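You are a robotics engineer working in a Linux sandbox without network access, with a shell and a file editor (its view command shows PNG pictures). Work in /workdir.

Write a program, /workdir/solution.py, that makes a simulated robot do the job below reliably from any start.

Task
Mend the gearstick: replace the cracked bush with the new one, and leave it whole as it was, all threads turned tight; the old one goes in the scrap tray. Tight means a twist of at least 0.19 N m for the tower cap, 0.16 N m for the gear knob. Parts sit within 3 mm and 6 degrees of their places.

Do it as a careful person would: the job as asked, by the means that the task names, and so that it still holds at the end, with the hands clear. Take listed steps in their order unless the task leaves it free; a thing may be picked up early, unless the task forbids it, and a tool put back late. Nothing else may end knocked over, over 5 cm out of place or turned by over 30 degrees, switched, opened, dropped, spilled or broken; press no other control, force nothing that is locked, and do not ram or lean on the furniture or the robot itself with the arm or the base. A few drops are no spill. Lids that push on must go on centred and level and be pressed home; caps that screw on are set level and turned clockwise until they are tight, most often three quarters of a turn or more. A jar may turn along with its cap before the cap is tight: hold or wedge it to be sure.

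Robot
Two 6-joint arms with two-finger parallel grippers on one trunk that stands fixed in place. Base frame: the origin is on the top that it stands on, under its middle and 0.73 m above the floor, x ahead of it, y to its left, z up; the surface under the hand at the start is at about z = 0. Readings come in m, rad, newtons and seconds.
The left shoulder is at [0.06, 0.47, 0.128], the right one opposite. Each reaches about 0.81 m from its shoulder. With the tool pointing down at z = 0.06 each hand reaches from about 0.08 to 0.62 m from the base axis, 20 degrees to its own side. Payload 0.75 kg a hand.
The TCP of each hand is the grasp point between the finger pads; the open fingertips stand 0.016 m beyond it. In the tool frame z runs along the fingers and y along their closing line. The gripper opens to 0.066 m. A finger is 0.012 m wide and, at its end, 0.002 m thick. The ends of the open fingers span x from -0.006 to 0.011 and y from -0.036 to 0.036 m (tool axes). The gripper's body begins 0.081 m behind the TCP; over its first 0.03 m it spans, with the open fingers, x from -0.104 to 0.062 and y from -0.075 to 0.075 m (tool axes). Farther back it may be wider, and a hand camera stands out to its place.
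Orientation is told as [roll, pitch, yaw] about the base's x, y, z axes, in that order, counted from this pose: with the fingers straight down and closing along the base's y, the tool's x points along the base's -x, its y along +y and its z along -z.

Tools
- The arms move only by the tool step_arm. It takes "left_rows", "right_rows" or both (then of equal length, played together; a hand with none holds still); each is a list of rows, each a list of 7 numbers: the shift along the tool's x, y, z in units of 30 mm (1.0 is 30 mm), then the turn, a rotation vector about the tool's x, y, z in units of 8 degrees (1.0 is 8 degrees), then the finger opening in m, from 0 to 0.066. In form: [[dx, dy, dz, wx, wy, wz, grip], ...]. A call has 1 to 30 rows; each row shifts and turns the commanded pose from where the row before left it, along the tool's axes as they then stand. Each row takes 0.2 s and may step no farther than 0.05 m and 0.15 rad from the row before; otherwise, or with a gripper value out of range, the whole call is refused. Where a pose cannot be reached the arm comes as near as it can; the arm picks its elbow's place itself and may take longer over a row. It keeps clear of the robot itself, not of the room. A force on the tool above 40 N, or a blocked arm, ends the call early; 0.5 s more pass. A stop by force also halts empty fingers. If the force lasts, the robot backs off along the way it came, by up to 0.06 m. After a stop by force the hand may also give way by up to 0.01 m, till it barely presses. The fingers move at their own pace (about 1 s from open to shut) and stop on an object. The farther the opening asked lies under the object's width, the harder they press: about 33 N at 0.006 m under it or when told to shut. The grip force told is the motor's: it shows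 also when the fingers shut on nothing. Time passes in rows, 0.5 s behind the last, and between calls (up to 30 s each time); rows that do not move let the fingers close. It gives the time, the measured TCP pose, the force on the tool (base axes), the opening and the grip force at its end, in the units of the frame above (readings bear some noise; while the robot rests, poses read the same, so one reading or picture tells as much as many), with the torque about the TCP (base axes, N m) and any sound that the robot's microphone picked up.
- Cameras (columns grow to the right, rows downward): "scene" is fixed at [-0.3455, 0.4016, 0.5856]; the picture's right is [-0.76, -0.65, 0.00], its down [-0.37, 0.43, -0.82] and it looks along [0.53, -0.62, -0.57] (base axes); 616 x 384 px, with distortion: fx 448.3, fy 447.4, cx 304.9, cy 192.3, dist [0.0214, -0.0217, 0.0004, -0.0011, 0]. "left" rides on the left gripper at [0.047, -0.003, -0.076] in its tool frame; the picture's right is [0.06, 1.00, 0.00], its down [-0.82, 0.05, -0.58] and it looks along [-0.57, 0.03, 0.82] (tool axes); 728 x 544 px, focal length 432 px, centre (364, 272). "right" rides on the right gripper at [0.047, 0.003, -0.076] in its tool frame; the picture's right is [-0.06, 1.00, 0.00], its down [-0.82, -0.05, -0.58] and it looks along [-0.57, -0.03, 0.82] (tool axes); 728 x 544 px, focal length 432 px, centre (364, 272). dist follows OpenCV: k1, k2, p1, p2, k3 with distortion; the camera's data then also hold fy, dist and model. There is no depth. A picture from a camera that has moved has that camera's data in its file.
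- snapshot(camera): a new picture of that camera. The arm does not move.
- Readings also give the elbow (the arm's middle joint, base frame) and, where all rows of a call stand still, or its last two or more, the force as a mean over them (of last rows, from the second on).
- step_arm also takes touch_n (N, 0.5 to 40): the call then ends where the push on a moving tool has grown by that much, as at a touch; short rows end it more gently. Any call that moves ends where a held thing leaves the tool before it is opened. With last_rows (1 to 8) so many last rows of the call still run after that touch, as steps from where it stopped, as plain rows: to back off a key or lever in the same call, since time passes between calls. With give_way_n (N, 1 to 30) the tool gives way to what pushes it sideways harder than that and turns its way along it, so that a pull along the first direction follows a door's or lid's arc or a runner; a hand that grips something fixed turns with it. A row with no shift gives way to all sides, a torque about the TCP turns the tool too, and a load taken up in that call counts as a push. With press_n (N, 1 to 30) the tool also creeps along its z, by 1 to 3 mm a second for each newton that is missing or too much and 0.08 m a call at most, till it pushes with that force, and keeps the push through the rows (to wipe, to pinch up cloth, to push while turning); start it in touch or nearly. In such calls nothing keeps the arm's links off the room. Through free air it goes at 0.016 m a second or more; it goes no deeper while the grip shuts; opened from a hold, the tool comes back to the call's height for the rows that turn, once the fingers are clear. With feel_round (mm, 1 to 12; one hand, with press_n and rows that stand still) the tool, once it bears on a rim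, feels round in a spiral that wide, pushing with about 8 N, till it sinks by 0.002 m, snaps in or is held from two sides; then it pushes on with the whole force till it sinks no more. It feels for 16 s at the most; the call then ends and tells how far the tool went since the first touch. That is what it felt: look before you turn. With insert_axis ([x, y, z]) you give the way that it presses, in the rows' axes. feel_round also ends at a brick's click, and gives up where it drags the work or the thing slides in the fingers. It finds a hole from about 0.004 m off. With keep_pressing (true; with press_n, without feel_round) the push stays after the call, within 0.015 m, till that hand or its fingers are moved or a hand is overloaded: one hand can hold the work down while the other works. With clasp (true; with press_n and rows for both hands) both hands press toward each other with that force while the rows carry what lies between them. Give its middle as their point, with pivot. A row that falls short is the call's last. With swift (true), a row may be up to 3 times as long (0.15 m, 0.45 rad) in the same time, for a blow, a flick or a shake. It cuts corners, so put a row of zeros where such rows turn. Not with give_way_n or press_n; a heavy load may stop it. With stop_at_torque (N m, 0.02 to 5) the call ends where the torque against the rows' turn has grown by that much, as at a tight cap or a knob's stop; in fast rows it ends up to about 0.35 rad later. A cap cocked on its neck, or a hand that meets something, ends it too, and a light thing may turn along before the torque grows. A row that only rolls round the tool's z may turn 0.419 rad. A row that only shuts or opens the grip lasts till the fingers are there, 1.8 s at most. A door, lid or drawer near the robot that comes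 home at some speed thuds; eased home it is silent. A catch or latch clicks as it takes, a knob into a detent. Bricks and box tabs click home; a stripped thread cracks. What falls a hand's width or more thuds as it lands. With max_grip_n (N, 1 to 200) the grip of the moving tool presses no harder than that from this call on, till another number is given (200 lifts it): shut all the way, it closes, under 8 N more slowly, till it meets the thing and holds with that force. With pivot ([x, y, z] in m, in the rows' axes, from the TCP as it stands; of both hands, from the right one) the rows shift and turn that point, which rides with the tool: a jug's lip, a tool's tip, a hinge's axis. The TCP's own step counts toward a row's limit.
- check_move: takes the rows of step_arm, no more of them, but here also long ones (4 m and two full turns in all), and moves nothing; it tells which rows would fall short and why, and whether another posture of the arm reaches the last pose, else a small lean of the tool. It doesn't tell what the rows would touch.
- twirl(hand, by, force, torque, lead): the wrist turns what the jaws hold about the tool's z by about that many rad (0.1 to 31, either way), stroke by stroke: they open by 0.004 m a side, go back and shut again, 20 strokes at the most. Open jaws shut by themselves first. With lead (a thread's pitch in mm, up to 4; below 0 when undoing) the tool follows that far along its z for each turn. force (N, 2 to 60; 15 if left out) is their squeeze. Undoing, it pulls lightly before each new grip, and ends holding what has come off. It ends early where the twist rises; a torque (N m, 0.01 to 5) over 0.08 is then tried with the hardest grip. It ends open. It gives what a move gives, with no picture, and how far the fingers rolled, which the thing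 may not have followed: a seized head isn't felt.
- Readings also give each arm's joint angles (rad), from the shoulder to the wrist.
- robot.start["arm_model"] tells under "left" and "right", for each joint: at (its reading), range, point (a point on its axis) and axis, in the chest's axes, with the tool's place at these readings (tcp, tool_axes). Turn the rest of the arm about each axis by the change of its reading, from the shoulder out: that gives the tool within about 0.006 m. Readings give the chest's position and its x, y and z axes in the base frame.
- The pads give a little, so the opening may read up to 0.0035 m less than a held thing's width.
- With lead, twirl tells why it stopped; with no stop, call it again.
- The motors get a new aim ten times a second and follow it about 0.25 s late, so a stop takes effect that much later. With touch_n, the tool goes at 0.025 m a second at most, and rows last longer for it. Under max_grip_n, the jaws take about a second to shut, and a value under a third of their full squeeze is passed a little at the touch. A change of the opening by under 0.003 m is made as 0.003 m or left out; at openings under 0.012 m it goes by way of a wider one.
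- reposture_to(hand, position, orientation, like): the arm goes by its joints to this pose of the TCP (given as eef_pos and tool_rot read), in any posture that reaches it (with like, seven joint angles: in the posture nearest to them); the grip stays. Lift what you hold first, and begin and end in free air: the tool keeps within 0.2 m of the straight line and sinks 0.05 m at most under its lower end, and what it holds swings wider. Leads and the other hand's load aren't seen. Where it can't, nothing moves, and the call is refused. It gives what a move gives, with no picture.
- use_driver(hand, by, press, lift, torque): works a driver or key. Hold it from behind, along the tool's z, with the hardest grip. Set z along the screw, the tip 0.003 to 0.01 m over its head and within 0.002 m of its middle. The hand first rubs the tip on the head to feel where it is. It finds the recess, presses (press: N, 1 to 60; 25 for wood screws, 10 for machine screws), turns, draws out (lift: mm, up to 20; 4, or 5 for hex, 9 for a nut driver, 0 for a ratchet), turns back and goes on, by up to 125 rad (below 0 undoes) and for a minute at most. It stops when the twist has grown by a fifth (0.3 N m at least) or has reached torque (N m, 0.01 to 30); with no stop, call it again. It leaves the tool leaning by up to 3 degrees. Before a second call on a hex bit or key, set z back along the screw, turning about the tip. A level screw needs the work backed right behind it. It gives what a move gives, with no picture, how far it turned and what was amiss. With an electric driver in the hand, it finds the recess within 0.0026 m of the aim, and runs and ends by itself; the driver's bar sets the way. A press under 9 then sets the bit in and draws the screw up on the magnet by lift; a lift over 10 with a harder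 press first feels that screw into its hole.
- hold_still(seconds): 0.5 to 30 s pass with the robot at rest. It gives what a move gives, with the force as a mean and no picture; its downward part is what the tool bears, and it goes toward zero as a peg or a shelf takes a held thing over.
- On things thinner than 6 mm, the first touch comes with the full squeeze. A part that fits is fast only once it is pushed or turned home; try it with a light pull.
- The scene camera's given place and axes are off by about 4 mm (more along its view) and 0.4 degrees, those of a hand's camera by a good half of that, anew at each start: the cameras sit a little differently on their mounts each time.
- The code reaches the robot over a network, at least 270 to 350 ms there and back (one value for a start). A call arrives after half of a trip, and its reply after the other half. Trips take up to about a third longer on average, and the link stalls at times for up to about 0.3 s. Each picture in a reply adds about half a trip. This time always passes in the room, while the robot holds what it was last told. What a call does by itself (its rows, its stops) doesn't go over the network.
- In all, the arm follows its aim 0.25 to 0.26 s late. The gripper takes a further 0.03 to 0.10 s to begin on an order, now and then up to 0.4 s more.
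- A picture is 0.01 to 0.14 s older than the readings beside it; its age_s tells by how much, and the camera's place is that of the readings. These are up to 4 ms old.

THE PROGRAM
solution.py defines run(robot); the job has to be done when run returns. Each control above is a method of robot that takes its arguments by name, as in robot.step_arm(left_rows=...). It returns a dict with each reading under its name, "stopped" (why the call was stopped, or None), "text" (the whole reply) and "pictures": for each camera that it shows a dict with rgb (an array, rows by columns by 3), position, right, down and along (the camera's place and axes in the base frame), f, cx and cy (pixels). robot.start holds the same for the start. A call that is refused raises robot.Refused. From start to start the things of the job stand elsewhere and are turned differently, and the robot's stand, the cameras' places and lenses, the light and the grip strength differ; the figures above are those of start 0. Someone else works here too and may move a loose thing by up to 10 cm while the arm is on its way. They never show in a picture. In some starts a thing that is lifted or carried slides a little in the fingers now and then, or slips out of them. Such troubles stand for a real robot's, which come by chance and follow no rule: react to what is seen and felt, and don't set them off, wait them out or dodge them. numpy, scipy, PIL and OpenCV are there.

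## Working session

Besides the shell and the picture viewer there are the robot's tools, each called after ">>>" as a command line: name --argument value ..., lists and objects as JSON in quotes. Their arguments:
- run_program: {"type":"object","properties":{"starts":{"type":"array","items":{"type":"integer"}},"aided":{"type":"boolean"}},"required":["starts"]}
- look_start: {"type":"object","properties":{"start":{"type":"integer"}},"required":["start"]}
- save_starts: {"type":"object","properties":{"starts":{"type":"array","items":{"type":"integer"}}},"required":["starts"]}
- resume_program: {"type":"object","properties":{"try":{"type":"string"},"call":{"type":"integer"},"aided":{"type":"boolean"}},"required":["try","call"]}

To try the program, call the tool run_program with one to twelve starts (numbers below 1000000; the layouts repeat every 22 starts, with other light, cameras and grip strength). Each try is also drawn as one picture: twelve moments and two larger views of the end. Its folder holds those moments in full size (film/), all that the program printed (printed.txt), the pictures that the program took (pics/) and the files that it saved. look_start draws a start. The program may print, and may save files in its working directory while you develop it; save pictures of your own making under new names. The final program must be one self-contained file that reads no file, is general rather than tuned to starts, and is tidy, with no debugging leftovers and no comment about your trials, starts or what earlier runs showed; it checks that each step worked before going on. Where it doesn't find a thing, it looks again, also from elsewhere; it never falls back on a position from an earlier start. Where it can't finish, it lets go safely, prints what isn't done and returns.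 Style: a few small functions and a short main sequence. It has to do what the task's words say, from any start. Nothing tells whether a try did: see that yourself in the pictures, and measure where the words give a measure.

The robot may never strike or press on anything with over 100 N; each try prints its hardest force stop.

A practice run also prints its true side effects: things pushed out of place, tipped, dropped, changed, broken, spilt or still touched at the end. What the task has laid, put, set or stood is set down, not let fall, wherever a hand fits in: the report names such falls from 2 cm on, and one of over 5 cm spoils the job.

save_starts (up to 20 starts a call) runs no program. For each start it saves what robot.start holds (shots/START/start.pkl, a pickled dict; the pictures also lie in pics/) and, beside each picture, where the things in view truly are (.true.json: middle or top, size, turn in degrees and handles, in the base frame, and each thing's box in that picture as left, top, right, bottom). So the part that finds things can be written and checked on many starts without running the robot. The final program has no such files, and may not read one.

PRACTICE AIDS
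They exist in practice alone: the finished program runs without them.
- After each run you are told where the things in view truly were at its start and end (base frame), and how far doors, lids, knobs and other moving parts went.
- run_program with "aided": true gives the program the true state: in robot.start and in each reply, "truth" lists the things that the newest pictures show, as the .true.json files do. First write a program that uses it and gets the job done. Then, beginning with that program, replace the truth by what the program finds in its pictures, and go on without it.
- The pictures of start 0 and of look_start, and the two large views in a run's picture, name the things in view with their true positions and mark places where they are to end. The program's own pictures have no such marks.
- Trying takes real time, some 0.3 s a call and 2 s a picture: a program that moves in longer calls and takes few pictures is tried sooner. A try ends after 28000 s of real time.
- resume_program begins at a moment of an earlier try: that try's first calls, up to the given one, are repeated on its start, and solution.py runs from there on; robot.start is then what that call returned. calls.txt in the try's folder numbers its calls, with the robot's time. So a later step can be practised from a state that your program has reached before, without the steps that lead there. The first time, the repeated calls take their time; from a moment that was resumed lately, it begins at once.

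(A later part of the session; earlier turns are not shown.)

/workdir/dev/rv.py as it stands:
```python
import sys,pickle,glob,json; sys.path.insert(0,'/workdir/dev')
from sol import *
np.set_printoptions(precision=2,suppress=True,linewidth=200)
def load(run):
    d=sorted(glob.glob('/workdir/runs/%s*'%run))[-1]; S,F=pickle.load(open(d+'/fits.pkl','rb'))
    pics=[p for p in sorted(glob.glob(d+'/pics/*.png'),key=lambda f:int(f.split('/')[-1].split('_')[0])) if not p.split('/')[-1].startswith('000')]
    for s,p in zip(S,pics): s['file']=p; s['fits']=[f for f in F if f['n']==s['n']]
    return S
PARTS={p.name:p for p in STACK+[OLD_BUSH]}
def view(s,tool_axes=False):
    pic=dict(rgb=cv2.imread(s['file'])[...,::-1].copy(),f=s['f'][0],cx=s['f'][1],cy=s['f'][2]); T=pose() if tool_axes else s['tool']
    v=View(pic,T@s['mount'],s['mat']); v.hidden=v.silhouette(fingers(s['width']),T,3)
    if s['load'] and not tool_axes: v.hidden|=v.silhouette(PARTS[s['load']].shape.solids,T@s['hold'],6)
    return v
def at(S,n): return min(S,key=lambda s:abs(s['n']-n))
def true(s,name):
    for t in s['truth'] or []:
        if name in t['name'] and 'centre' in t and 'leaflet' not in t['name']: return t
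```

View /workdir/pics/m.png

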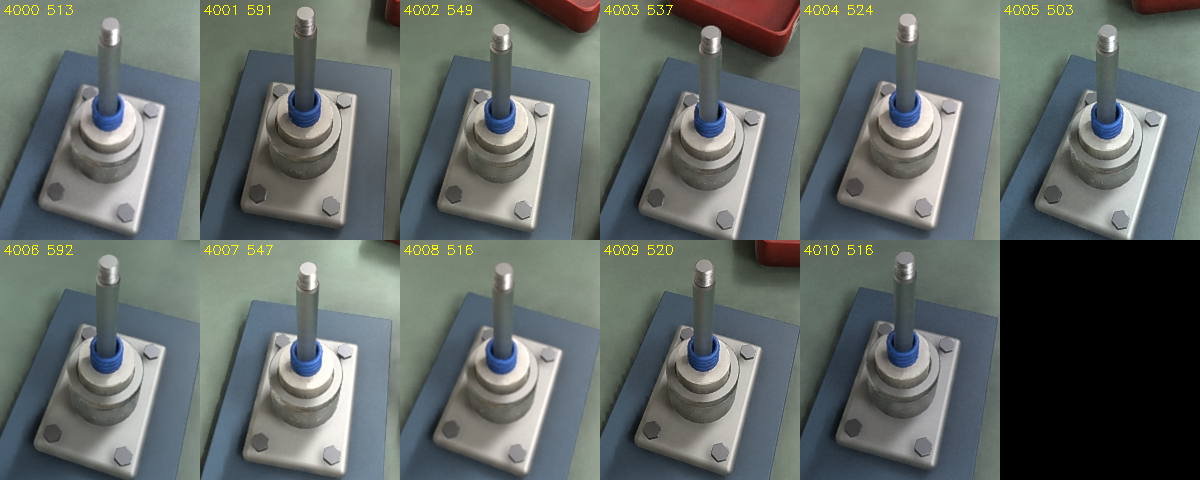

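View /workdir/runs/079_start4007/film.png

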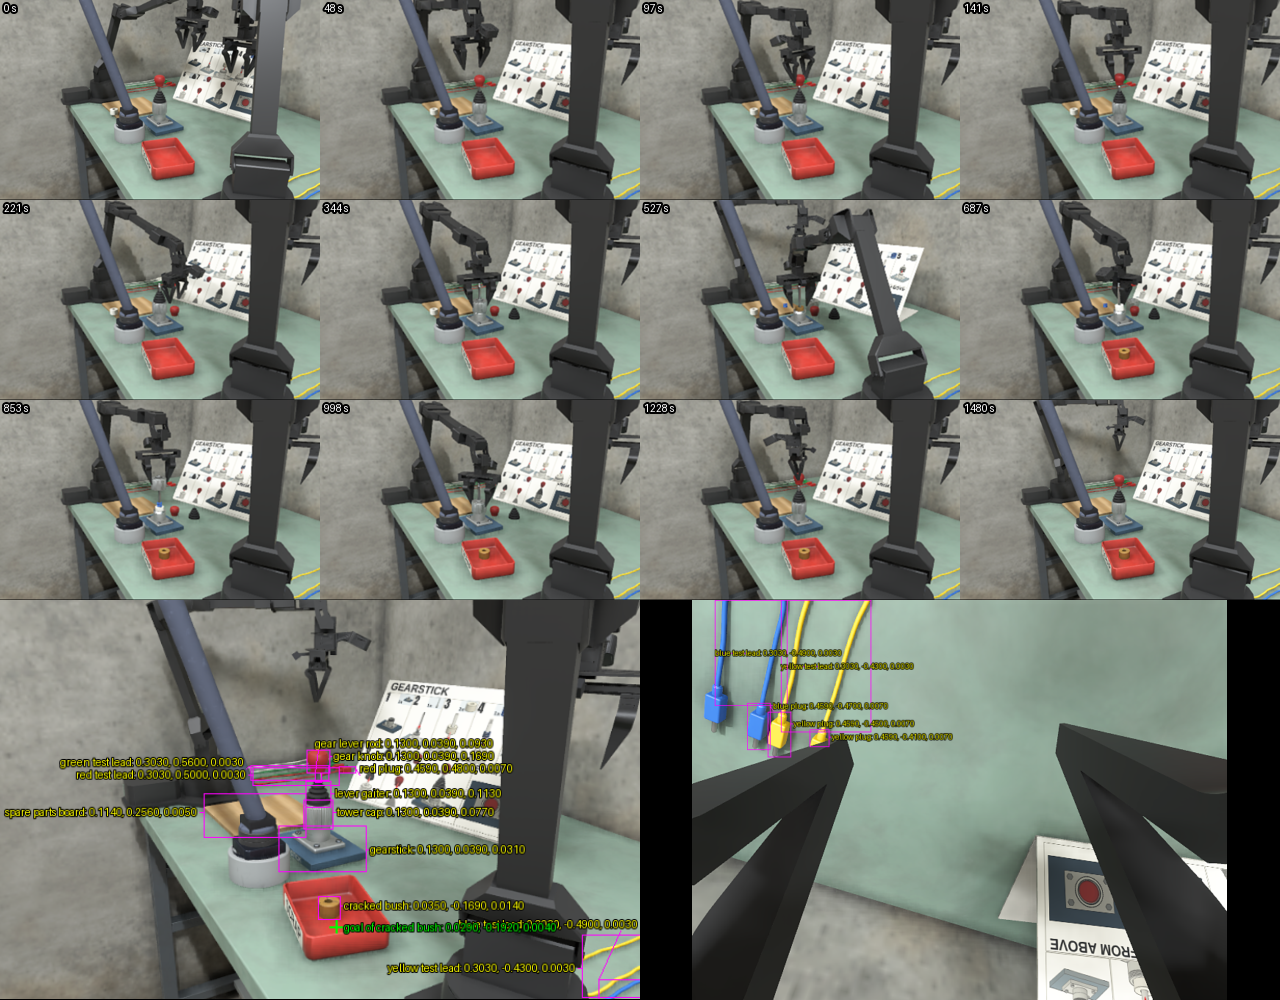

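>>> run_program --starts '[4011,4012,4013,4014,4015,4016,4017,4018,4019,4020,4021]'

```text
start 4011: the program ran to its end; ended at 2625 s after 1358 calls; force stops 0; side effects: none; picture: runs/080_start4011/film.png
truly, at the start (base frame, m): gearstick middle [0.18, -0.015, 0.031], turned -90.0 degrees; new bush middle [0.185, 0.155, 0.019], turned 116.0 degrees; lever gaiter middle [0.18, -0.015, 0.113], turned -90.0 degrees; tower cap middle [0.18, -0.015, 0.077], turned -90.0 degrees; gear knob middle [0.18, -0.015, 0.169], turned -90.0 degrees; scrap tray top [0.097, -0.251, 0.004], turned 107.0 degrees; gearstick leaflet middle [0.538, 0.079, 0.133], turned -104.0 degrees; yellow test lead middle [0.353, -0.48, 0.003]; spare parts board middle [0.162, 0.219, 0.005], turned -109.0 degrees; yellow plug middle [0.509, -0.46, 0.007], turned 90.0 degrees; blue test lead middle [0.353, -0.54, 0.003]; yellow plug middle [0.509, -0.5, 0.007], turned 90.0 degrees; blue plug middle [0.509, -0.52, 0.007], turned 90.0 degrees; blue plug middle [0.509, -0.56, 0.007], turned 90.0 degrees; scrap tray middle [0.097, -0.251, 0.018], turned -73.0 degrees
truly, at the end (base frame, m): gearstick middle [0.18, -0.013, 0.031], turned -89.0 degrees; gear lever rod middle [0.18, -0.013, 0.093], turned -88.0 degrees; new bush middle [0.18, -0.013, 0.064], turned 55.0 degrees; lever spring middle [0.187, 0.249, 0.017], turned 20.0 degrees; lever gaiter middle [0.288, 0.099, 0.019], turned -88.0 degrees; tower cap middle [0.131, 0.198, 0.032], turned -25.0 degrees; gear knob middle [0.292, 0.034, 0.019], turned -114.0 degrees; cracked bush middle [0.093, -0.224, 0.014], turned -88.0 degrees; scrap tray top [0.098, -0.251, 0.004], turned 107.0 degrees; red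 test lead middle [0.353, 0.45, 0.003]; spare parts board middle [0.162, 0.218, 0.005], turned -110.0 degrees; yellow test lead middle [0.353, -0.48, 0.003]; green test lead middle [0.353, 0.51, 0.003]; scrap tray middle [0.098, -0.251, 0.018], turned -73.0 degrees; blue test lead middle [0.353, -0.54, 0.003]; red plug middle [0.509, 0.43, 0.007], turned 90.0 degrees
Trouble (put on the spring): the spring is not as it was seen
Trouble (put on the spring): the spring is not to be seen
Trouble (put on the spring): the spring is not to be seen
Trouble (put on the spring): the spring is not as it was seen
Trouble (put on the spring): the spring is not as it was seen
Trouble (put on the spring): the spring is not as it was seen
Trouble (put on the spring): the spring is not to be seen
Trouble (put on the spring): the spring is not to be seen
Trouble (put on the spring): the spring is not to be seen
Trouble (put on the spring): the spring is not to be seen
Trouble (put on the spring): the spring is not to be seen
Trouble (put on the spring): the spring is not to be seen
Not done: put on the spring, put on the tower cap, put on the gaiter, put on the gear knob

start 4012: the program ran to its end; ended at 1554 s after 1033 calls; force stops 0; side effects: none; picture: runs/080_start4012/film.png
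truly, at the start (base frame, m): gearstick middle [0.13, -0.015, 0.031], turned -90.0 degrees; gear lever rod middle [0.13, -0.015, 0.093], turned -90.0 degrees; new bush middle [0.164, 0.094, 0.016], turned -7.0 degrees; lever gaiter middle [0.13, -0.015, 0.113], turned -90.0 degrees; tower cap middle [0.13, -0.015, 0.077], turned -90.0 degrees; gear knob middle [0.13, -0.015, 0.169], turned -90.0 degrees; scrap tray top [0.047, -0.214, 0.004], turned 95.0 degrees; gearstick leaflet middle [0.506, -0.032, 0.133], turned -93.0 degrees; yellow test lead middle [0.303, -0.48, 0.003]; yellow plug middle [0.459, -0.46, 0.007], turned 90.0 degrees; spare parts board middle [0.133, 0.223, 0.005], turned -101.0 degrees; yellow plug middle [0.459, -0.5, 0.007], turned 90.0 degrees; blue test lead middle [0.303, -0.54, 0.003]; blue plug middle [0.459, -0.52, 0.007], turned 90.0 degrees; scrap tray middle [0.047, -0.214, 0.018], turned -85.0 degrees
truly, at the end (base frame, m): gearstick middle [0.13, -0.013, 0.031], turned -90.0 degrees; gear lever rod middle [0.13, -0.013, 0.093], turned -92.0 degrees; lever gaiter middle [0.13, -0.012, 0.113], turned -88.0 degrees; tower cap middle [0.13, -0.013, 0.077], turned 130.0 degrees; gear knob middle [0.13, -0.013, 0.169], turned 26.0 degrees; cracked bush middle [0.046, -0.19, 0.014], turned -81.0 degrees; scrap tray top [0.047, -0.214, 0.004], turned 95.0 degrees; red test lead middle [0.303, 0.45, 0.003]; yellow test lead middle [0.303, -0.48, 0.003]; green test lead middle [0.303, 0.51, 0.003]; spare parts board middle [0.133, 0.223, 0.005], turned -101.0 degrees; red plug middle [0.459, 0.43, 0.007], turned 90.0 degrees; yellow plug middle [0.459, -0.46, 0.007], turned 90.0 degrees; blue test lead middle [0.303, -0.54, 0.003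]; red plug middle [0.459, 0.47, 0.007], turned 90.0 degrees; green plug middle [0.459, 0.49, 0.007], turned 90.0 degrees
The gearstick is mended.

start 4013: the program ran to its end; ended at 1408 s after 965 calls; force stops 0; side effects: none; picture: runs/080_start4013/film.png
truly, at the start (base frame, m): gearstick middle [0.13, -0.015, 0.031], turned -90.0 degrees; gear lever rod middle [0.13, -0.015, 0.093], turned -90.0 degrees; new bush middle [0.161, 0.2, 0.019], turned 136.0 degrees; lever gaiter middle [0.13, -0.015, 0.113], turned -90.0 degrees; tower cap middle [0.13, -0.015, 0.077], turned -90.0 degrees; gear knob middle [0.13, -0.015, 0.169], turned -90.0 degrees; gearstick leaflet middle [0.48, 0.043, 0.133], turned -98.0 degrees; yellow test lead middle [0.303, -0.48, 0.003]; yellow plug middle [0.459, -0.46, 0.007], turned 90.0 degrees; yellow plug middle [0.459, -0.5, 0.007], turned 90.0 degrees; scrap tray middle [0.147, -0.249, 0.018], turned -58.0 degrees; blue test lead middle [0.303, -0.54, 0.003]; spare parts board middle [0.105, 0.22, 0.005], turned -100.0 degrees; blue plug middle [0.459, -0.52, 0.007], turned 90.0 degrees; blue plug middle [0.459, -0.56, 0.007], turned 90.0 degrees
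truly, at the end (base frame, m): gearstick middle [0.129, -0.014, 0.031], turned -90.0 degrees; gear lever rod middle [0.129, -0.014, 0.093], turned -92.0 degrees; lever gaiter middle [0.129, -0.014, 0.113], turned -92.0 degrees; tower cap middle [0.129, -0.014, 0.077], turned 133.0 degrees; gear knob middle [0.129, -0.014, 0.169], turned 21.0 degrees; cracked bush middle [0.139, -0.225, 0.014], turned -97.0 degrees; scrap tray top [0.147, -0.249, 0.004], turned 122.0 degrees; red test lead middle [0.303, 0.45, 0.003]; yellow test lead middle [0.303, -0.48, 0.003]; scrap tray middle [0.147, -0.249, 0.018], turned -58.0 degrees; green test lead middle [0.303, 0.51, 0.003]; red plug middle [0.459, 0.43, 0.007], turned 90.0 degrees; yellow plug middle [0.459, -0.46, 0.007], turned 90.0 degrees; spare parts board middle [0.105, 0.22, 0.005], turned -100.0 degrees; blue test lead middle [0.303, -0.54, 0.003]; red plug middle [0.459, 0.47, 0.007], turned 90.0 degrees
The gearstick is mended.

start 4014: the program ran to its end; ended at 1457 s after 977 calls; force stops 0; side effects: none; picture: runs/080_start4014/film.png
truly, at the start (base frame, m): gearstick middle [0.13, -0.015, 0.031], turned -90.0 degrees; new bush middle [-0.023, 0.25, 0.019], turned 139.0 degrees; lever gaiter middle [0.13, -0.015, 0.113], turned -90.0 degrees; tower cap middle [0.13, -0.015, 0.077], turned -90.0 degrees; gear knob middle [0.13, -0.015, 0.169], turned -90.0 degrees; scrap tray top [0.119, -0.275, 0.004], turned 78.0 degrees; gearstick leaflet middle [0.486, -0.072, 0.133], turned -87.0 degrees; scrap tray middle [0.119, -0.275, 0.018], turned -102.0 degrees; yellow test lead middle [0.303, -0.48, 0.003]; spare parts board middle [0.037, 0.212, 0.005], turned -78.0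 degrees; yellow plug middle [0.459, -0.46, 0.007], turned 90.0 degrees; blue test lead middle [0.303, -0.54, 0.003]; yellow plug middle [0.459, -0.5, 0.007], turned 90.0 degrees; blue plug middle [0.459, -0.52, 0.007], turned 90.0 degrees; blue plug middle [0.459, -0.56, 0.007], turned 90.0 degrees
truly, at the end (base frame, m): gearstick middle [0.129, -0.012, 0.031], turned -90.0 degrees; gear lever rod middle [0.129, -0.012, 0.093], turned -92.0 degrees; lever gaiter middle [0.129, -0.011, 0.113], turned -88.0 degrees; tower cap middle [0.129, -0.012, 0.077], turned 134.0 degrees; gear knob middle [0.129, -0.012, 0.169], turned -32.0 degrees; cracked bush middle [0.122, -0.252, 0.014], turned -96.0 degrees; scrap tray top [0.119, -0.275, 0.004], turned 78.0 degrees; red test lead middle [0.303, 0.45, 0.003]; yellow test lead middle [0.303, -0.48, 0.003]; scrap tray middle [0.119, -0.275, 0.018], turned -102.0 degrees; green test lead middle [0.303, 0.51, 0.003]; yellow plug middle [0.459, -0.46, 0.007], turned 90.0 degrees; blue test lead middle [0.303, -0.54, 0.003]; yellow plug middle [0.459, -0.5, 0.007], turned 90.0 degrees; white test lead middle [0.303, 0.57, 0.003]; blue plug middle [0.459, -0.52, 0.007], turned 90.0 degrees
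The gearstick is mended.

start 4015: the program ran to its end; ended at 1495 s after 1029 calls; force stops 0; side effects: none; picture: runs/080_start4015/film.png
truly, at the start (base frame, m): gearstick middle [0.18, 0.035, 0.031], turned -90.0 degrees; new bush middle [0.045, 0.147, 0.01], turned 35.0 degrees; lever gaiter middle [0.18, 0.035, 0.113], turned -90.0 degrees; tower cap middle [0.18, 0.035, 0.077], turned -90.0 degrees; gear knob middle [0.18, 0.035, 0.169], turned -90.0 degrees; scrap tray top [0.055, -0.24, 0.004], turned 110.0 degrees; gearstick leaflet middle [0.55, 0.048, 0.133], turned -105.0 degrees; spare parts board middle [0.195, 0.254, 0.005], turned -89.0 degrees; scrap tray middle [0.055, -0.24, 0.018], turned -70.0 degrees; yellow test lead middle [0.353, -0.43, 0.003]; blue test lead middle [0.353, -0.49, 0.003]
truly, at the end (base frame, m): gearstick middle [0.179, 0.042, 0.031], turned -90.0 degrees; gear lever rod middle [0.179, 0.042, 0.093], turned -92.0 degrees; lever gaiter middle [0.179, 0.042, 0.113], turned -74.0 degrees; tower cap middle [0.179, 0.042, 0.077], turned 35.0 degrees; gear knob middle [0.179, 0.042, 0.169], turned -170.0 degrees; cracked bush middle [0.05, -0.222, 0.014], turned -77.0 degrees; scrap tray top [0.055, -0.24, 0.004], turned 110.0 degrees; yellow test lead middle [0.353, -0.43, 0.003]; spare parts board middle [0.194, 0.255, 0.005], turned -89.0 degrees; blue test lead middle [0.353, -0.49, 0.003]; red test lead middle [0.353, 0.5, 0.003]; yellow plug middle [0.509, -0.41, 0.007], turned 90.0 degrees; yellow plug middle [0.509, -0.45, 0.007], turned 90.0 degrees; green test lead middle [0.353, 0.56, 0.003]; blue plug middle [0.509, -0.47, 0.007], turned 90.0 degrees; scrap tray middle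 [0.055, -0.24, 0.018], turned -70.0 degrees
The gearstick is mended.

start 4016: the program ran to its end; ended at 1466 s after 988 calls; force stops 0; side effects: none; picture: runs/080_start4016/film.png
truly, at the start (base frame, m): gearstick middle [0.13, -0.015, 0.031], turned -90.0 degrees; gear lever rod middle [0.13, -0.015, 0.093], turned -90.0 degrees; new bush middle [0.054, 0.243, 0.019], turned 148.0 degrees; lever gaiter middle [0.13, -0.015, 0.113], turned -90.0 degrees; tower cap middle [0.13, -0.015, 0.077], turned -90.0 degrees; gear knob middle [0.13, -0.015, 0.169], turned -90.0 degrees; scrap tray top [0.153, -0.304, 0.004], turned 129.0 degrees; yellow plug middle [0.459, -0.46, 0.007], turned 90.0 degrees; yellow plug middle [0.459, -0.5, 0.007], turned 90.0 degrees; blue plug middle [0.459, -0.52, 0.007], turned 90.0 degrees; yellow test lead middle [0.303, -0.48, 0.003]; blue plug middle [0.459, -0.56, 0.007], turned 90.0 degrees; blue test lead middle [0.303, -0.54, 0.003]; gearstick leaflet middle [0.496, -0.123, 0.133], turned -88.0 degrees; spare parts board middle [0.137, 0.239, 0.005], turned -89.0 degrees; scrap tray middle [0.153, -0.304, 0.018], turned -51.0 degrees
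truly, at the end (base frame, m): gearstick middle [0.13, -0.014, 0.031], turned -90.0 degrees; gear lever rod middle [0.13, -0.014, 0.093], turned -92.0 degrees; lever gaiter middle [0.13, -0.014, 0.113], turned -88.0 degrees; tower cap middle [0.13, -0.014, 0.077], turned 127.0 degrees; gear knob middle [0.13, -0.014, 0.169], turned 26.0 degrees; cracked bush middle [0.139, -0.283, 0.014], turned -110.0 degrees; scrap tray top [0.153, -0.304, 0.004], turned 129.0 degrees; red test lead middle [0.303, 0.45, 0.003]; scrap tray middle [0.153, -0.304, 0.018], turned -51.0 degrees; yellow test lead middle [0.303, -0.48, 0.003]; spare parts board middle [0.137, 0.239, 0.005], turned -89.0 degrees; yellow plug middle [0.459, -0.46, 0.007], turned 90.0 degrees; blue test lead middle [0.303, -0.54, 0.003]; gearstick leaflet middle [0.496, -0.123, 0.133], turned -88.0 degrees; yellow plug middle [0.459, -0.5, 0.007], turned 90.0 degrees; blue plug middle [0.459, -0.52, 0.007], turned 90.0 degrees
The gearstick is mended.

start 4017: the program ran to its end; ended at 1511 s after 993 calls; force stops 0; side effects: none; picture: runs/080_start4017/film.png
truly, at the start (base frame, m): gearstick middle [0.13, -0.015, 0.031], turned -90.0 degrees; gear lever rod middle [0.13, -0.015, 0.093], turned -90.0 degrees; new bush middle [0.086, 0.247, 0.019], turned 1.0 degrees; lever gaiter middle [0.13, -0.015, 0.113], turned -90.0 degrees; tower cap middle [0.13, -0.015, 0.077], turned -90.0 degrees; gear knob middle [0.13, -0.015, 0.169], turned -90.0 degrees; scrap tray top [0.167, -0.27, 0.004], turned 121.0 degrees; gearstick leaflet middle [0.485, -0.015, 0.133], turned -108.0 degrees; yellow test lead middle [0.303, -0.48, 0.003]; scrap tray middle [0.167, -0.27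, 0.018], turned -59.0 degrees; blue test lead middle [0.303, -0.54, 0.003]; yellow plug middle [0.459, -0.46, 0.007], turned 90.0 degrees; yellow plug middle [0.459, -0.5, 0.007], turned 90.0 degrees; blue plug middle [0.459, -0.52, 0.007], turned 90.0 degrees; blue plug middle [0.459, -0.56, 0.007], turned 90.0 degrees; spare parts board middle [0.066, 0.226, 0.005], turned -122.0 degrees
truly, at the end (base frame, m): gearstick middle [0.13, -0.006, 0.031], turned -89.0 degrees; gear lever rod middle [0.13, -0.006, 0.093], turned -91.0 degrees; lever gaiter middle [0.13, -0.006, 0.113], turned -106.0 degrees; tower cap middle [0.13, -0.006, 0.077], turned -143.0 degrees; gear knob middle [0.13, -0.006, 0.169], turned 8.0 degrees; cracked bush middle [0.16, -0.244, 0.014], turned -109.0 degrees; scrap tray top [0.167, -0.27, 0.004], turned 121.0 degrees; scrap tray middle [0.167, -0.27, 0.018], turned -59.0 degrees; red test lead middle [0.303, 0.45, 0.003]; yellow test lead middle [0.303, -0.48, 0.003]; green test lead middle [0.303, 0.51, 0.003]; red plug middle [0.459, 0.43, 0.007], turned 90.0 degrees; yellow plug middle [0.459, -0.46, 0.007], turned 90.0 degrees; blue test lead middle [0.303, -0.54, 0.003]; red plug middle [0.459, 0.47, 0.007], turned 90.0 degrees; green plug middle [0.459, 0.49, 0.007], turned 90.0 degrees
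The gearstick is mended.

start 4018: the program ran to its end; ended at 1375 s after 958 calls; force stops 0; side effects: none; picture: runs/080_start4018/film.png
truly, at the start (base frame, m): gearstick middle [0.18, 0.035, 0.031], turned -90.0 degrees; gear lever rod middle [0.18, 0.035, 0.093], turned -90.0 degrees; new bush middle [0.115, 0.246, 0.019], turned 53.0 degrees; lever gaiter middle [0.18, 0.035, 0.113], turned -90.0 degrees; tower cap middle [0.18, 0.035, 0.077], turned -90.0 degrees; gear knob middle [0.18, 0.035, 0.169], turned -90.0 degrees; scrap tray top [0.167, -0.182, 0.004], turned 53.0 degrees; scrap tray middle [0.167, -0.182, 0.018], turned -127.0 degrees; gearstick leaflet middle [0.538, 0.133, 0.133], turned -91.0 degrees; spare parts board middle [0.086, 0.25, 0.005], turned -74.0 degrees; yellow test lead middle [0.353, -0.43, 0.003]; yellow plug middle [0.509, -0.41, 0.007], turned 90.0 degrees; blue test lead middle [0.353, -0.49, 0.003]; red test lead middle [0.353, 0.5, 0.003]; yellow plug middle [0.509, -0.45, 0.007], turned 90.0 degrees; blue plug middle [0.509, -0.47, 0.007], turned 90.0 degrees
truly, at the end (base frame, m): gearstick middle [0.183, 0.044, 0.031], turned -86.0 degrees; gear lever rod middle [0.183, 0.043, 0.093], turned -88.0 degrees; lever gaiter middle [0.183, 0.044, 0.113], turned -91.0 degrees; tower cap middle [0.183, 0.044, 0.077], turned 46.0 degrees; gear knob middle [0.183, 0.043, 0.169], turned -46.0 degrees; cracked bush middle [0.184, -0.165, 0.014], turned -89.0 degrees; scrap tray top [0.167, -0.182, 0.004], turned 53.0 degrees; yellow test lead middle [0.353, -0.43, 0.003]; blue test lead middle [0.353, -0.49, 0.003]; red test lead middle [0.353, 0.5, 0.003]; scrap tray middle [0.167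, -0.182, 0.018], turned -127.0 degrees; spare parts board middle [0.086, 0.25, 0.005], turned -74.0 degrees; yellow plug middle [0.509, -0.41, 0.007], turned 90.0 degrees; green test lead middle [0.353, 0.56, 0.003]; yellow plug middle [0.509, -0.45, 0.007], turned 90.0 degrees; gearstick leaflet middle [0.538, 0.133, 0.133], turned -91.0 degrees
The gearstick is mended.

start 4019: the program ran to its end; ended at 1508 s after 1011 calls; force stops 0; side effects: none; picture: runs/080_start4019/film.png
truly, at the start (base frame, m): gearstick middle [0.18, 0.035, 0.031], turned -90.0 degrees; gear lever rod middle [0.18, 0.035, 0.093], turned -90.0 degrees; new bush middle [0.108, 0.23, 0.019], turned -143.0 degrees; lever gaiter middle [0.18, 0.035, 0.113], turned -90.0 degrees; tower cap middle [0.18, 0.035, 0.077], turned -90.0 degrees; gear knob middle [0.18, 0.035, 0.169], turned -90.0 degrees; scrap tray top [0.129, -0.215, 0.004], turned 97.0 degrees; gearstick leaflet middle [0.541, 0.11, 0.133], turned -78.0 degrees; scrap tray middle [0.129, -0.215, 0.018], turned -83.0 degrees; spare parts board middle [0.117, 0.251, 0.005], turned -90.0 degrees; yellow test lead middle [0.353, -0.43, 0.003]; yellow plug middle [0.509, -0.41, 0.007], turned 90.0 degrees; red test lead middle [0.353, 0.5, 0.003]; blue test lead middle [0.353, -0.49, 0.003]; yellow plug middle [0.509, -0.45, 0.007], turned 90.0 degrees; blue plug middle [0.509, -0.47, 0.007], turned 90.0 degrees
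truly, at the end (base frame, m): gearstick middle [0.179, 0.04, 0.031], turned -90.0 degrees; gear lever rod middle [0.179, 0.04, 0.093], turned -92.0 degrees; lever gaiter middle [0.179, 0.04, 0.113], turned -94.0 degrees; tower cap middle [0.179, 0.04, 0.077], turned 137.0 degrees; gear knob middle [0.179, 0.04, 0.169], turned 26.0 degrees; cracked bush middle [0.125, -0.194, 0.014], turned -93.0 degrees; scrap tray top [0.129, -0.215, 0.004], turned 97.0 degrees; yellow test lead middle [0.353, -0.43, 0.003]; blue test lead middle [0.353, -0.49, 0.003]; scrap tray middle [0.129, -0.215, 0.018], turned -83.0 degrees; spare parts board middle [0.117, 0.251, 0.005], turned -90.0 degrees; yellow plug middle [0.509, -0.41, 0.007], turned 90.0 degrees; yellow plug middle [0.509, -0.45, 0.007], turned 90.0 degrees; blue plug middle [0.509, -0.47, 0.007], turned 90.0 degrees; blue plug middle [0.509, -0.51, 0.007], turned 90.0 degrees; gearstick leaflet middle [0.541, 0.11, 0.133], turned -78.0 degrees
The gearstick is mended.

start 4020: the program ran to its end; ended at 1558 s after 1009 calls; force stops 0; side effects: none; picture: runs/080_start4020/film.png
truly, at the start (base frame, m): gearstick middle [0.13, -0.015, 0.031], turned -90.0 degrees; gear lever rod middle [0.13, -0.015, 0.093], turned -90.0 degrees; new bush middle [0.142, 0.161, 0.019], turned -159.0 degrees; lever gaiter middle [0.13, -0.015, 0.113], turned -90.0 degrees; tower cap middle [0.13, -0.015, 0.077], turned -90.0 degrees; gear knob middle [0.13, -0.015, 0.169], turned -90.0 degrees; scrap tray top [0.162, -0.195, 0.004], turned 101.0 degrees; gearstick leaflet middle [0.504, 0.042, 0.133], turned -107.0 degrees; scrap tray middle [0.162, -0.195, 0.018], turned -79.0 degrees; yellow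 test lead middle [0.303, -0.48, 0.003]; spare parts board middle [0.071, 0.226, 0.005], turned -64.0 degrees; yellow plug middle [0.459, -0.46, 0.007], turned 90.0 degrees; blue test lead middle [0.303, -0.54, 0.003]; blue plug middle [0.459, -0.56, 0.007], turned 90.0 degrees
truly, at the end (base frame, m): gearstick middle [0.13, -0.013, 0.031], turned -90.0 degrees; gear lever rod middle [0.13, -0.013, 0.093], turned -91.0 degrees; lever gaiter middle [0.13, -0.013, 0.113], turned -92.0 degrees; tower cap middle [0.13, -0.013, 0.077], turned 130.0 degrees; gear knob middle [0.13, -0.013, 0.169], turned 26.0 degrees; cracked bush middle [0.154, -0.181, 0.014], turned -95.0 degrees; scrap tray top [0.162, -0.195, 0.004], turned 101.0 degrees; red test lead middle [0.303, 0.45, 0.003]; yellow test lead middle [0.303, -0.48, 0.003]; green test lead middle [0.303, 0.51, 0.003]; scrap tray middle [0.162, -0.195, 0.018], turned -79.0 degrees; red plug middle [0.459, 0.43, 0.007], turned 90.0 degrees; yellow plug middle [0.459, -0.46, 0.007], turned 90.0 degrees; red plug middle [0.459, 0.47, 0.007], turned 90.0 degrees; blue test lead middle [0.303, -0.54, 0.003]; green plug middle [0.459, 0.49, 0.007], turned 90.0 degrees
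The gearstick is mended.

start 4021: the program ran to its end; ended at 1433 s after 998 calls; force stops 0; side effects: none; picture: runs/080_start4021/film.png
truly, at the start (base frame, m): gearstick middle [0.18, 0.035, 0.031], turned -90.0 degrees; new bush middle [0.136, 0.225, 0.019], turned -45.0 degrees; lever gaiter middle [0.18, 0.035, 0.113], turned -90.0 degrees; tower cap middle [0.18, 0.035, 0.077], turned -90.0 degrees; gear knob middle [0.18, 0.035, 0.169], turned -90.0 degrees; scrap tray top [0.187, -0.178, 0.004], turned 62.0 degrees; gearstick leaflet middle [0.544, 0.071, 0.133], turned -111.0 degrees; scrap tray middle [0.187, -0.178, 0.018], turned -118.0 degrees; spare parts board middle [0.212, 0.264, 0.005], turned -114.0 degrees; yellow test lead middle [0.353, -0.43, 0.003]; yellow plug middle [0.509, -0.41, 0.007], turned 90.0 degrees; blue test lead middle [0.353, -0.49, 0.003]; yellow plug middle [0.509, -0.45, 0.007], turned 90.0 degrees; red test lead middle [0.353, 0.5, 0.003]; blue plug middle [0.509, -0.47, 0.007], turned 90.0 degrees
truly, at the end (base frame, m): gearstick middle [0.179, 0.036, 0.031], turned -91.0 degrees; gear lever rod middle [0.179, 0.036, 0.093], turned -93.0 degrees; lever gaiter middle [0.179, 0.037, 0.113], turned -86.0 degrees; tower cap middle [0.179, 0.036, 0.077], turned 126.0 degrees; gear knob middle [0.179, 0.036, 0.169], turned -128.0 degrees; cracked bush middle [0.194, -0.174, 0.014], turned -108.0 degrees; scrap tray top [0.187, -0.178, 0.004], turned 62.0 degrees; spare parts board middle [0.211, 0.263, 0.005], turned -114.0 degrees; yellow test lead middle [0.353, -0.43, 0.003]; blue test lead middle [0.353, -0.49, 0.003]; scrap tray middle [0.187, -0.178, 0.018], turned -118.0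 degrees; red test lead middle [0.353, 0.5, 0.003]; yellow plug middle [0.509, -0.41, 0.007], turned 90.0 degrees; green test lead middle [0.353, 0.56, 0.003]; yellow plug middle [0.509, -0.45, 0.007], turned 90.0 degrees; blue plug middle [0.509, -0.47, 0.007], turned 90.0 degrees
Trouble (put on the gear knob): stopped in row 3 (left hand): the held thing left the tool; the commanded pose is now the measured one
The gearstick is mended.
```

```bash
cd /workdir; cat dev/V dev/M dev/t_reg.py dev/mk dev/mkres; ls runs/080_start4011; ls runs/080_start4011/pics | wc -l; ls runs/080_start4011/pics | grep png | tr '\n' ' '
```

```text
#!/usr/bin/env python3
"""V run n1 n2 ... : pictures with the best fits drawn in"""
import sys,glob,pickle,numpy as np,cv2,argparse
a=argparse.ArgumentParser();a.add_argument('run');a.add_argument('n',nargs='+',type=int);a.add_argument('-c',type=int,default=3);a.add_argument('-s',type=float,default=0.7);a.add_argument('-z',type=int,default=0);a.add_argument('-N',action='store_true');a=a.parse_args()
d=sorted(glob.glob('/workdir/runs/%s*'%a.run))[-1]; S,F=pickle.load(open(d+'/fits.pkl','rb')); pics=sorted(glob.glob(d+'/pics/*.png'),key=lambda f:int(f.split('/')[-1].split('_')[0]))
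pics=[p for p in pics if not p.split('/')[-1].startswith('000')]; ims=[]
for n in a.n:
    i=min(range(len(S)),key=lambda i:abs(S[i]['n']-n)); im=cv2.imread(pics[i]); fs=[f for f in F if f['n']==S[i]['n']]; fs=[f for f in fs if 'final' in f] or fs
    k=2 if a.z else 1; im=cv2.resize(im,None,fx=k,fy=k,interpolation=cv2.INTER_CUBIC)
    for f,c in zip(fs*(not a.N),[(0,255,255),(255,0,255),(255,255,0),(0,0,255)]*9):
        for u in f['uv'].astype(float): cv2.circle(im,(int(u[0]*k+(k-1)/2+.5),int(u[1]*k+(k-1)/2+.5)),0 if k==1 else 1,c,-1)
    if a.z and fs:
        c=np.clip(fs[-1]['uv'].astype(float).mean(0)*2,(a.z,a.z),(1456-a.z,1088-a.z)).astype(int); im=im[c[1]-a.z:c[1]+a.z,c[0]-a.z:c[0]+a.z]
    im=cv2.resize(im[::-1,::-1].copy(),None,fx=a.s,fy=a.s,interpolation=cv2.INTER_AREA); cv2.putText(im,'%d '%S[i]['n']+' '.join('%.2f'%f['score'] for f in fs[:5]),(3,14),0,.45,(0,255,255)); ims.append(im)
while len(ims)%min(a.c,len(ims)): ims.append(ims[0]*0)
cv2.imwrite('/workdir/pics/m.png',np.vstack([np.hstack(ims[i:i+a.c]) for i in range(0,len(ims),a.c)]))
#!/usr/bin/env python3
"""M run cols scale n1 n2 ... : raw pictures of a try without hooks"""
import sys,glob,os,cv2,numpy as np
d=sorted(glob.glob('/workdir/runs/%s*'%sys.argv[1]))[-1]; c,s=int(sys.argv[2]),float(sys.argv[3]); ims=[]
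for n in sys.argv[4:]:
    f=glob.glob(d+'/pics/%03d_*.png'%int(n))[0]; im=cv2.resize(cv2.imread(f)[::-1,::-1].copy(),None,fx=s,fy=s,interpolation=cv2.INTER_AREA); cv2.putText(im,os.path.basename(f)[:-4],(3,14),0,.45,(0,255,255)); ims.append(im)
while len(ims)%c: ims.append(ims[0]*0)
cv2.imwrite('/workdir/pics/m.png',np.vstack([np.hstack(ims[i:i+c]) for i in range(0,len(ims),c)]))
from rv import *
import re,sol,sol_v074 as old
from multiprocessing import Pool
def one(d):
    run=d.split('/')[-1]; S=load(run); out=[]
    for l in open(d+'/log.txt'):
        m=re.match(r'\s*(\d+)\s+\d+\s+find_part (.*?) \[(.*?)\] ax\[(.*?)\]',l)
        if not m: continue
        s=at(S,int(m[1])); part=PARTS[m[2]]; p=np.array(m[3].split(),float)/1e3; ax=np.sin(np.radians(np.array(m[4].split(),float)))
        T=sol.find_part(view(s),part,s['gear'],apply(pose(p=p),ax*part.bulk),0.06)
        ok=T is not None and norm(T[:3,3]-p)<0.008 and T[:3,2]@ax>0.97
        out.append(None if ok else (run[-10:],s['n'],part.name,p*1e3,ax,None if T is None else (T[:3,3]*1e3,T[:3,2])))
    return out
if __name__=='__main__':
    ds=[d for r in sys.argv[1:] for d in sorted(glob.glob('/workdir/runs/%s*'%r))]; n=0
    with Pool(2) as p:
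        for out in p.imap(one,ds):
            n+=len(out)
            for o in out:
                if o: print(*o,flush=True)
    print(n,'views')
#!/bin/bash
cd /workdir; cat dev/sol.py dev/dbg.py | sed "s/^INJECT=0/INJECT=${1:-0}/" > solution.py; python3 -m py_compile solution.py
#!/usr/bin/env python3
"""mkres start first_step 'parts on lever' : solution.py for resume_program"""
import sys,pickle,os,numpy as np
os.system('/workdir/dev/mk')
S=pickle.load(open('/workdir/shots/%s/start.pkl'%sys.argv[1],'rb'))
def plain(x): return {k:plain(v) for k,v in x.items()} if isinstance(x,dict) else np.asarray(x).tolist()
open('/workdir/solution.py','a').write('''
MODEL=%r; FIRST=%s; NOW=%s; UPTO=%s
_run2=run; _insp=inspect; _co=carry_out
def inspect(h,parts,*a,**k): return _insp(h,NOW if parts is STACK else parts,*a,**k)
def carry_out(hands,steps):
    for h in hands: h.release(); h.go(h.aloft(h.tool),0.01)
    return _co(hands,steps[:2]+steps[FIRST:UPTO])
def run(robot):
    class R:
        Refused=robot.Refused
        def __getattr__(s,k): return getattr(robot,k)
    r=R(); st=dict(robot.hold_still(seconds=0.5)); st['arm_model']=MODEL
    st['pictures']={c:robot.snapshot(camera=c)['pictures'][c] for c in ('left','right')}
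    r.start=st; ST['n']+=3; SHOTS.extend([dict(n=-9,side='',load=None)]*2); _run2(r)
'''%(plain(S['arm_model']),sys.argv[2],sys.argv[3],sys.argv[4] if len(sys.argv)>4 else None))
calls.txt
film
film.png
pics
printed.txt
solution.py
742
000_left.png 000_right.png 000_scene.png 007_right.png 009_right.png 010_right.png 012_right.png 015_right.png 018_right.png 025_left.png 026_left.png 027_left.png 030_left.png 033_left.png 036_left.png 040_left.png 044_left.png 1002_left.png 1004_left.png 1006_left.png 1010_right.png 1013_right.png 1016_right.png 1018_right.png 1021_right.png 1023_right.png 1026_right.png 1030_left.png 1031_left.png 1034_left.png 1037_left.png 1040_left.png 1042_left.png 1045_left.png 1047_left.png 1049_left.png 1053_right.png 1056_right.png 1059_right.png 1061_right.png 1064_right.png 1066_right.png 1068_right.png 1073_left.png 1076_left.png 1079_left.png 1081_left.png 1084_left.png 1086_left.png 1088_left.png 1092_right.png 1095_right.png 1098_right.png 1100_right.png 1103_right.png 1105_right.png 1107_right.png 1111_left.png 1112_left.png 1115_left.png 1119_left.png 1122_left.png 1124_left.png 1127_left.png 1129_left.png 1131_left.png 1135_right.png 1138_right.png 1141_right.png 1143_right.png 1146_right.png 1148_right.png 1150_right.png 1154_left.png 1157_left.png 1160_left.png 1162_left.png 1166_left.png 1168_left.png 1170_left.png 1174_right.png 1177_right.png 1180_right.png 1182_right.png 1185_right.png 1187_right.png 1189_right.png 1193_left.png 1194_left.png 1197_left.png 1200_left.png 1203_left.png 1205_left.png 1208_left.png 1210_left.png 1212_left.png 1216_right.png 1220_right.png 1223_right.png 1225_right.png 1228_right.png 1230_right.png 1232_right.png 1236_left.png 1239_left.png 1242_left.png 1244_left.png 1247_left.png 1249_left.png 1251_left.png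 1255_right.png 1258_right.png 1261_right.png 1263_right.png 1266_right.png 1268_right.png 1270_right.png 1275_left.png 1276_left.png 1279_left.png 1282_left.png 1285_left.png 1287_left.png 1290_left.png 1292_left.png 1294_left.png 1298_right.png 1301_right.png 1304_right.png 1306_right.png 1309_right.png 1311_right.png 1313_right.png 1317_left.png 1320_left.png 1323_left.png 1325_left.png 1328_left.png 1330_left.png 1333_left.png 1337_right.png 133_left.png 1340_right.png 1343_right.png 1345_right.png 1348_right.png 1350_right.png 1352_right.png 1356_left.png 1357_left.png 1360_left.png 1363_left.png 1366_left.png 1368_left.png 1371_left.png 1373_left.png 1375_left.png 1379_right.png 1382_right.png 1385_right.png 1387_right.png 1391_right.png 1393_right.png 1395_right.png 1399_left.png 1402_left.png 1405_left.png 1407_left.png 1410_left.png 1412_left.png 1414_left.png 1418_right.png 1421_right.png 1424_right.png 1426_right.png 1429_right.png 1431_right.png 1433_right.png 163_left.png 166_left.png 187_left.png 216_left.png 219_left.png 278_left.png 299_left.png 303_left.png 328_left.png 351_right.png 353_right.png 355_right.png 359_right.png 381_right.png 384_right.png 407_right.png 413_left.png 414_left.png 418_left.png 423_left.png 428_left.png 436_left.png 441_left.png 442_left.png 471_left.png 472_left.png 473_left.png 476_left.png 482_left.png 485_left.png 492_left.png 493_left.png 496_left.png 499_left.png 505_left.png 508_left.png 516_left.png 539_left.png 542_left.png 545_left.png 547_left.png 551_left.png 553_left.png 555_left.png 559_right.png 562_right.png 565_right.png 567_right.png 571_right.png 573_right.png 575_right.png 579_left.png 582_left.png 585_left.png 587_left.png 590_left.png 592_left.png 595_left.png 599_right.png 602_right.png 605_right.png 607_right.png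 610_right.png 612_right.png 614_right.png 619_left.png 620_left.png 623_left.png 626_left.png 629_left.png 631_left.png 634_left.png 636_left.png 638_left.png 643_right.png 646_right.png 649_right.png 651_right.png 654_right.png 656_right.png 658_right.png 662_left.png 665_left.png 669_left.png 671_left.png 674_left.png 676_left.png 678_left.png 682_right.png 685_right.png 688_right.png 690_right.png 693_right.png 695_right.png 698_right.png 702_left.png 703_left.png 706_left.png 709_left.png 712_left.png 714_left.png 717_left.png 719_left.png 721_left.png 726_right.png 729_right.png 732_right.png 734_right.png 737_right.png 739_right.png 741_right.png 745_left.png 748_left.png 751_left.png 753_left.png 757_left.png 759_left.png 761_left.png 765_right.png 768_right.png 775_right.png 784_left.png 785_left.png 788_left.png 792_left.png 795_left.png 797_left.png 800_left.png 802_left.png 804_left.png 808_right.png 811_right.png 814_right.png 816_right.png 819_right.png 821_right.png 823_right.png 828_left.png 831_left.png 834_left.png 836_left.png 839_left.png 841_left.png 843_left.png 847_right.png 850_right.png 857_right.png 867_left.png 868_left.png 871_left.png 874_left.png 877_left.png 879_left.png 882_left.png 884_left.png 886_left.png 890_right.png 893_right.png 897_right.png 899_right.png 902_right.png 904_right.png 906_right.png 910_left.png 913_left.png 916_left.png 918_left.png 921_left.png 923_left.png 925_left.png 929_right.png 932_right.png 939_right.png 948_left.png 949_left.png 952_left.png 955_left.png 958_left.png 960_left.png 963_left.png 965_left.png 967_left.png 971_right.png 974_right.png 977_right.png 980_right.png 983_right.png 985_right.png 987_right.png 991_left.png 994_left.png 997_left.png 999_left.png 
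```

```bash
cd /workdir; dev/M 080_start4011 3 0.62 493 496 499 505 508 516 539 542 545
```

```text
(no output)
```

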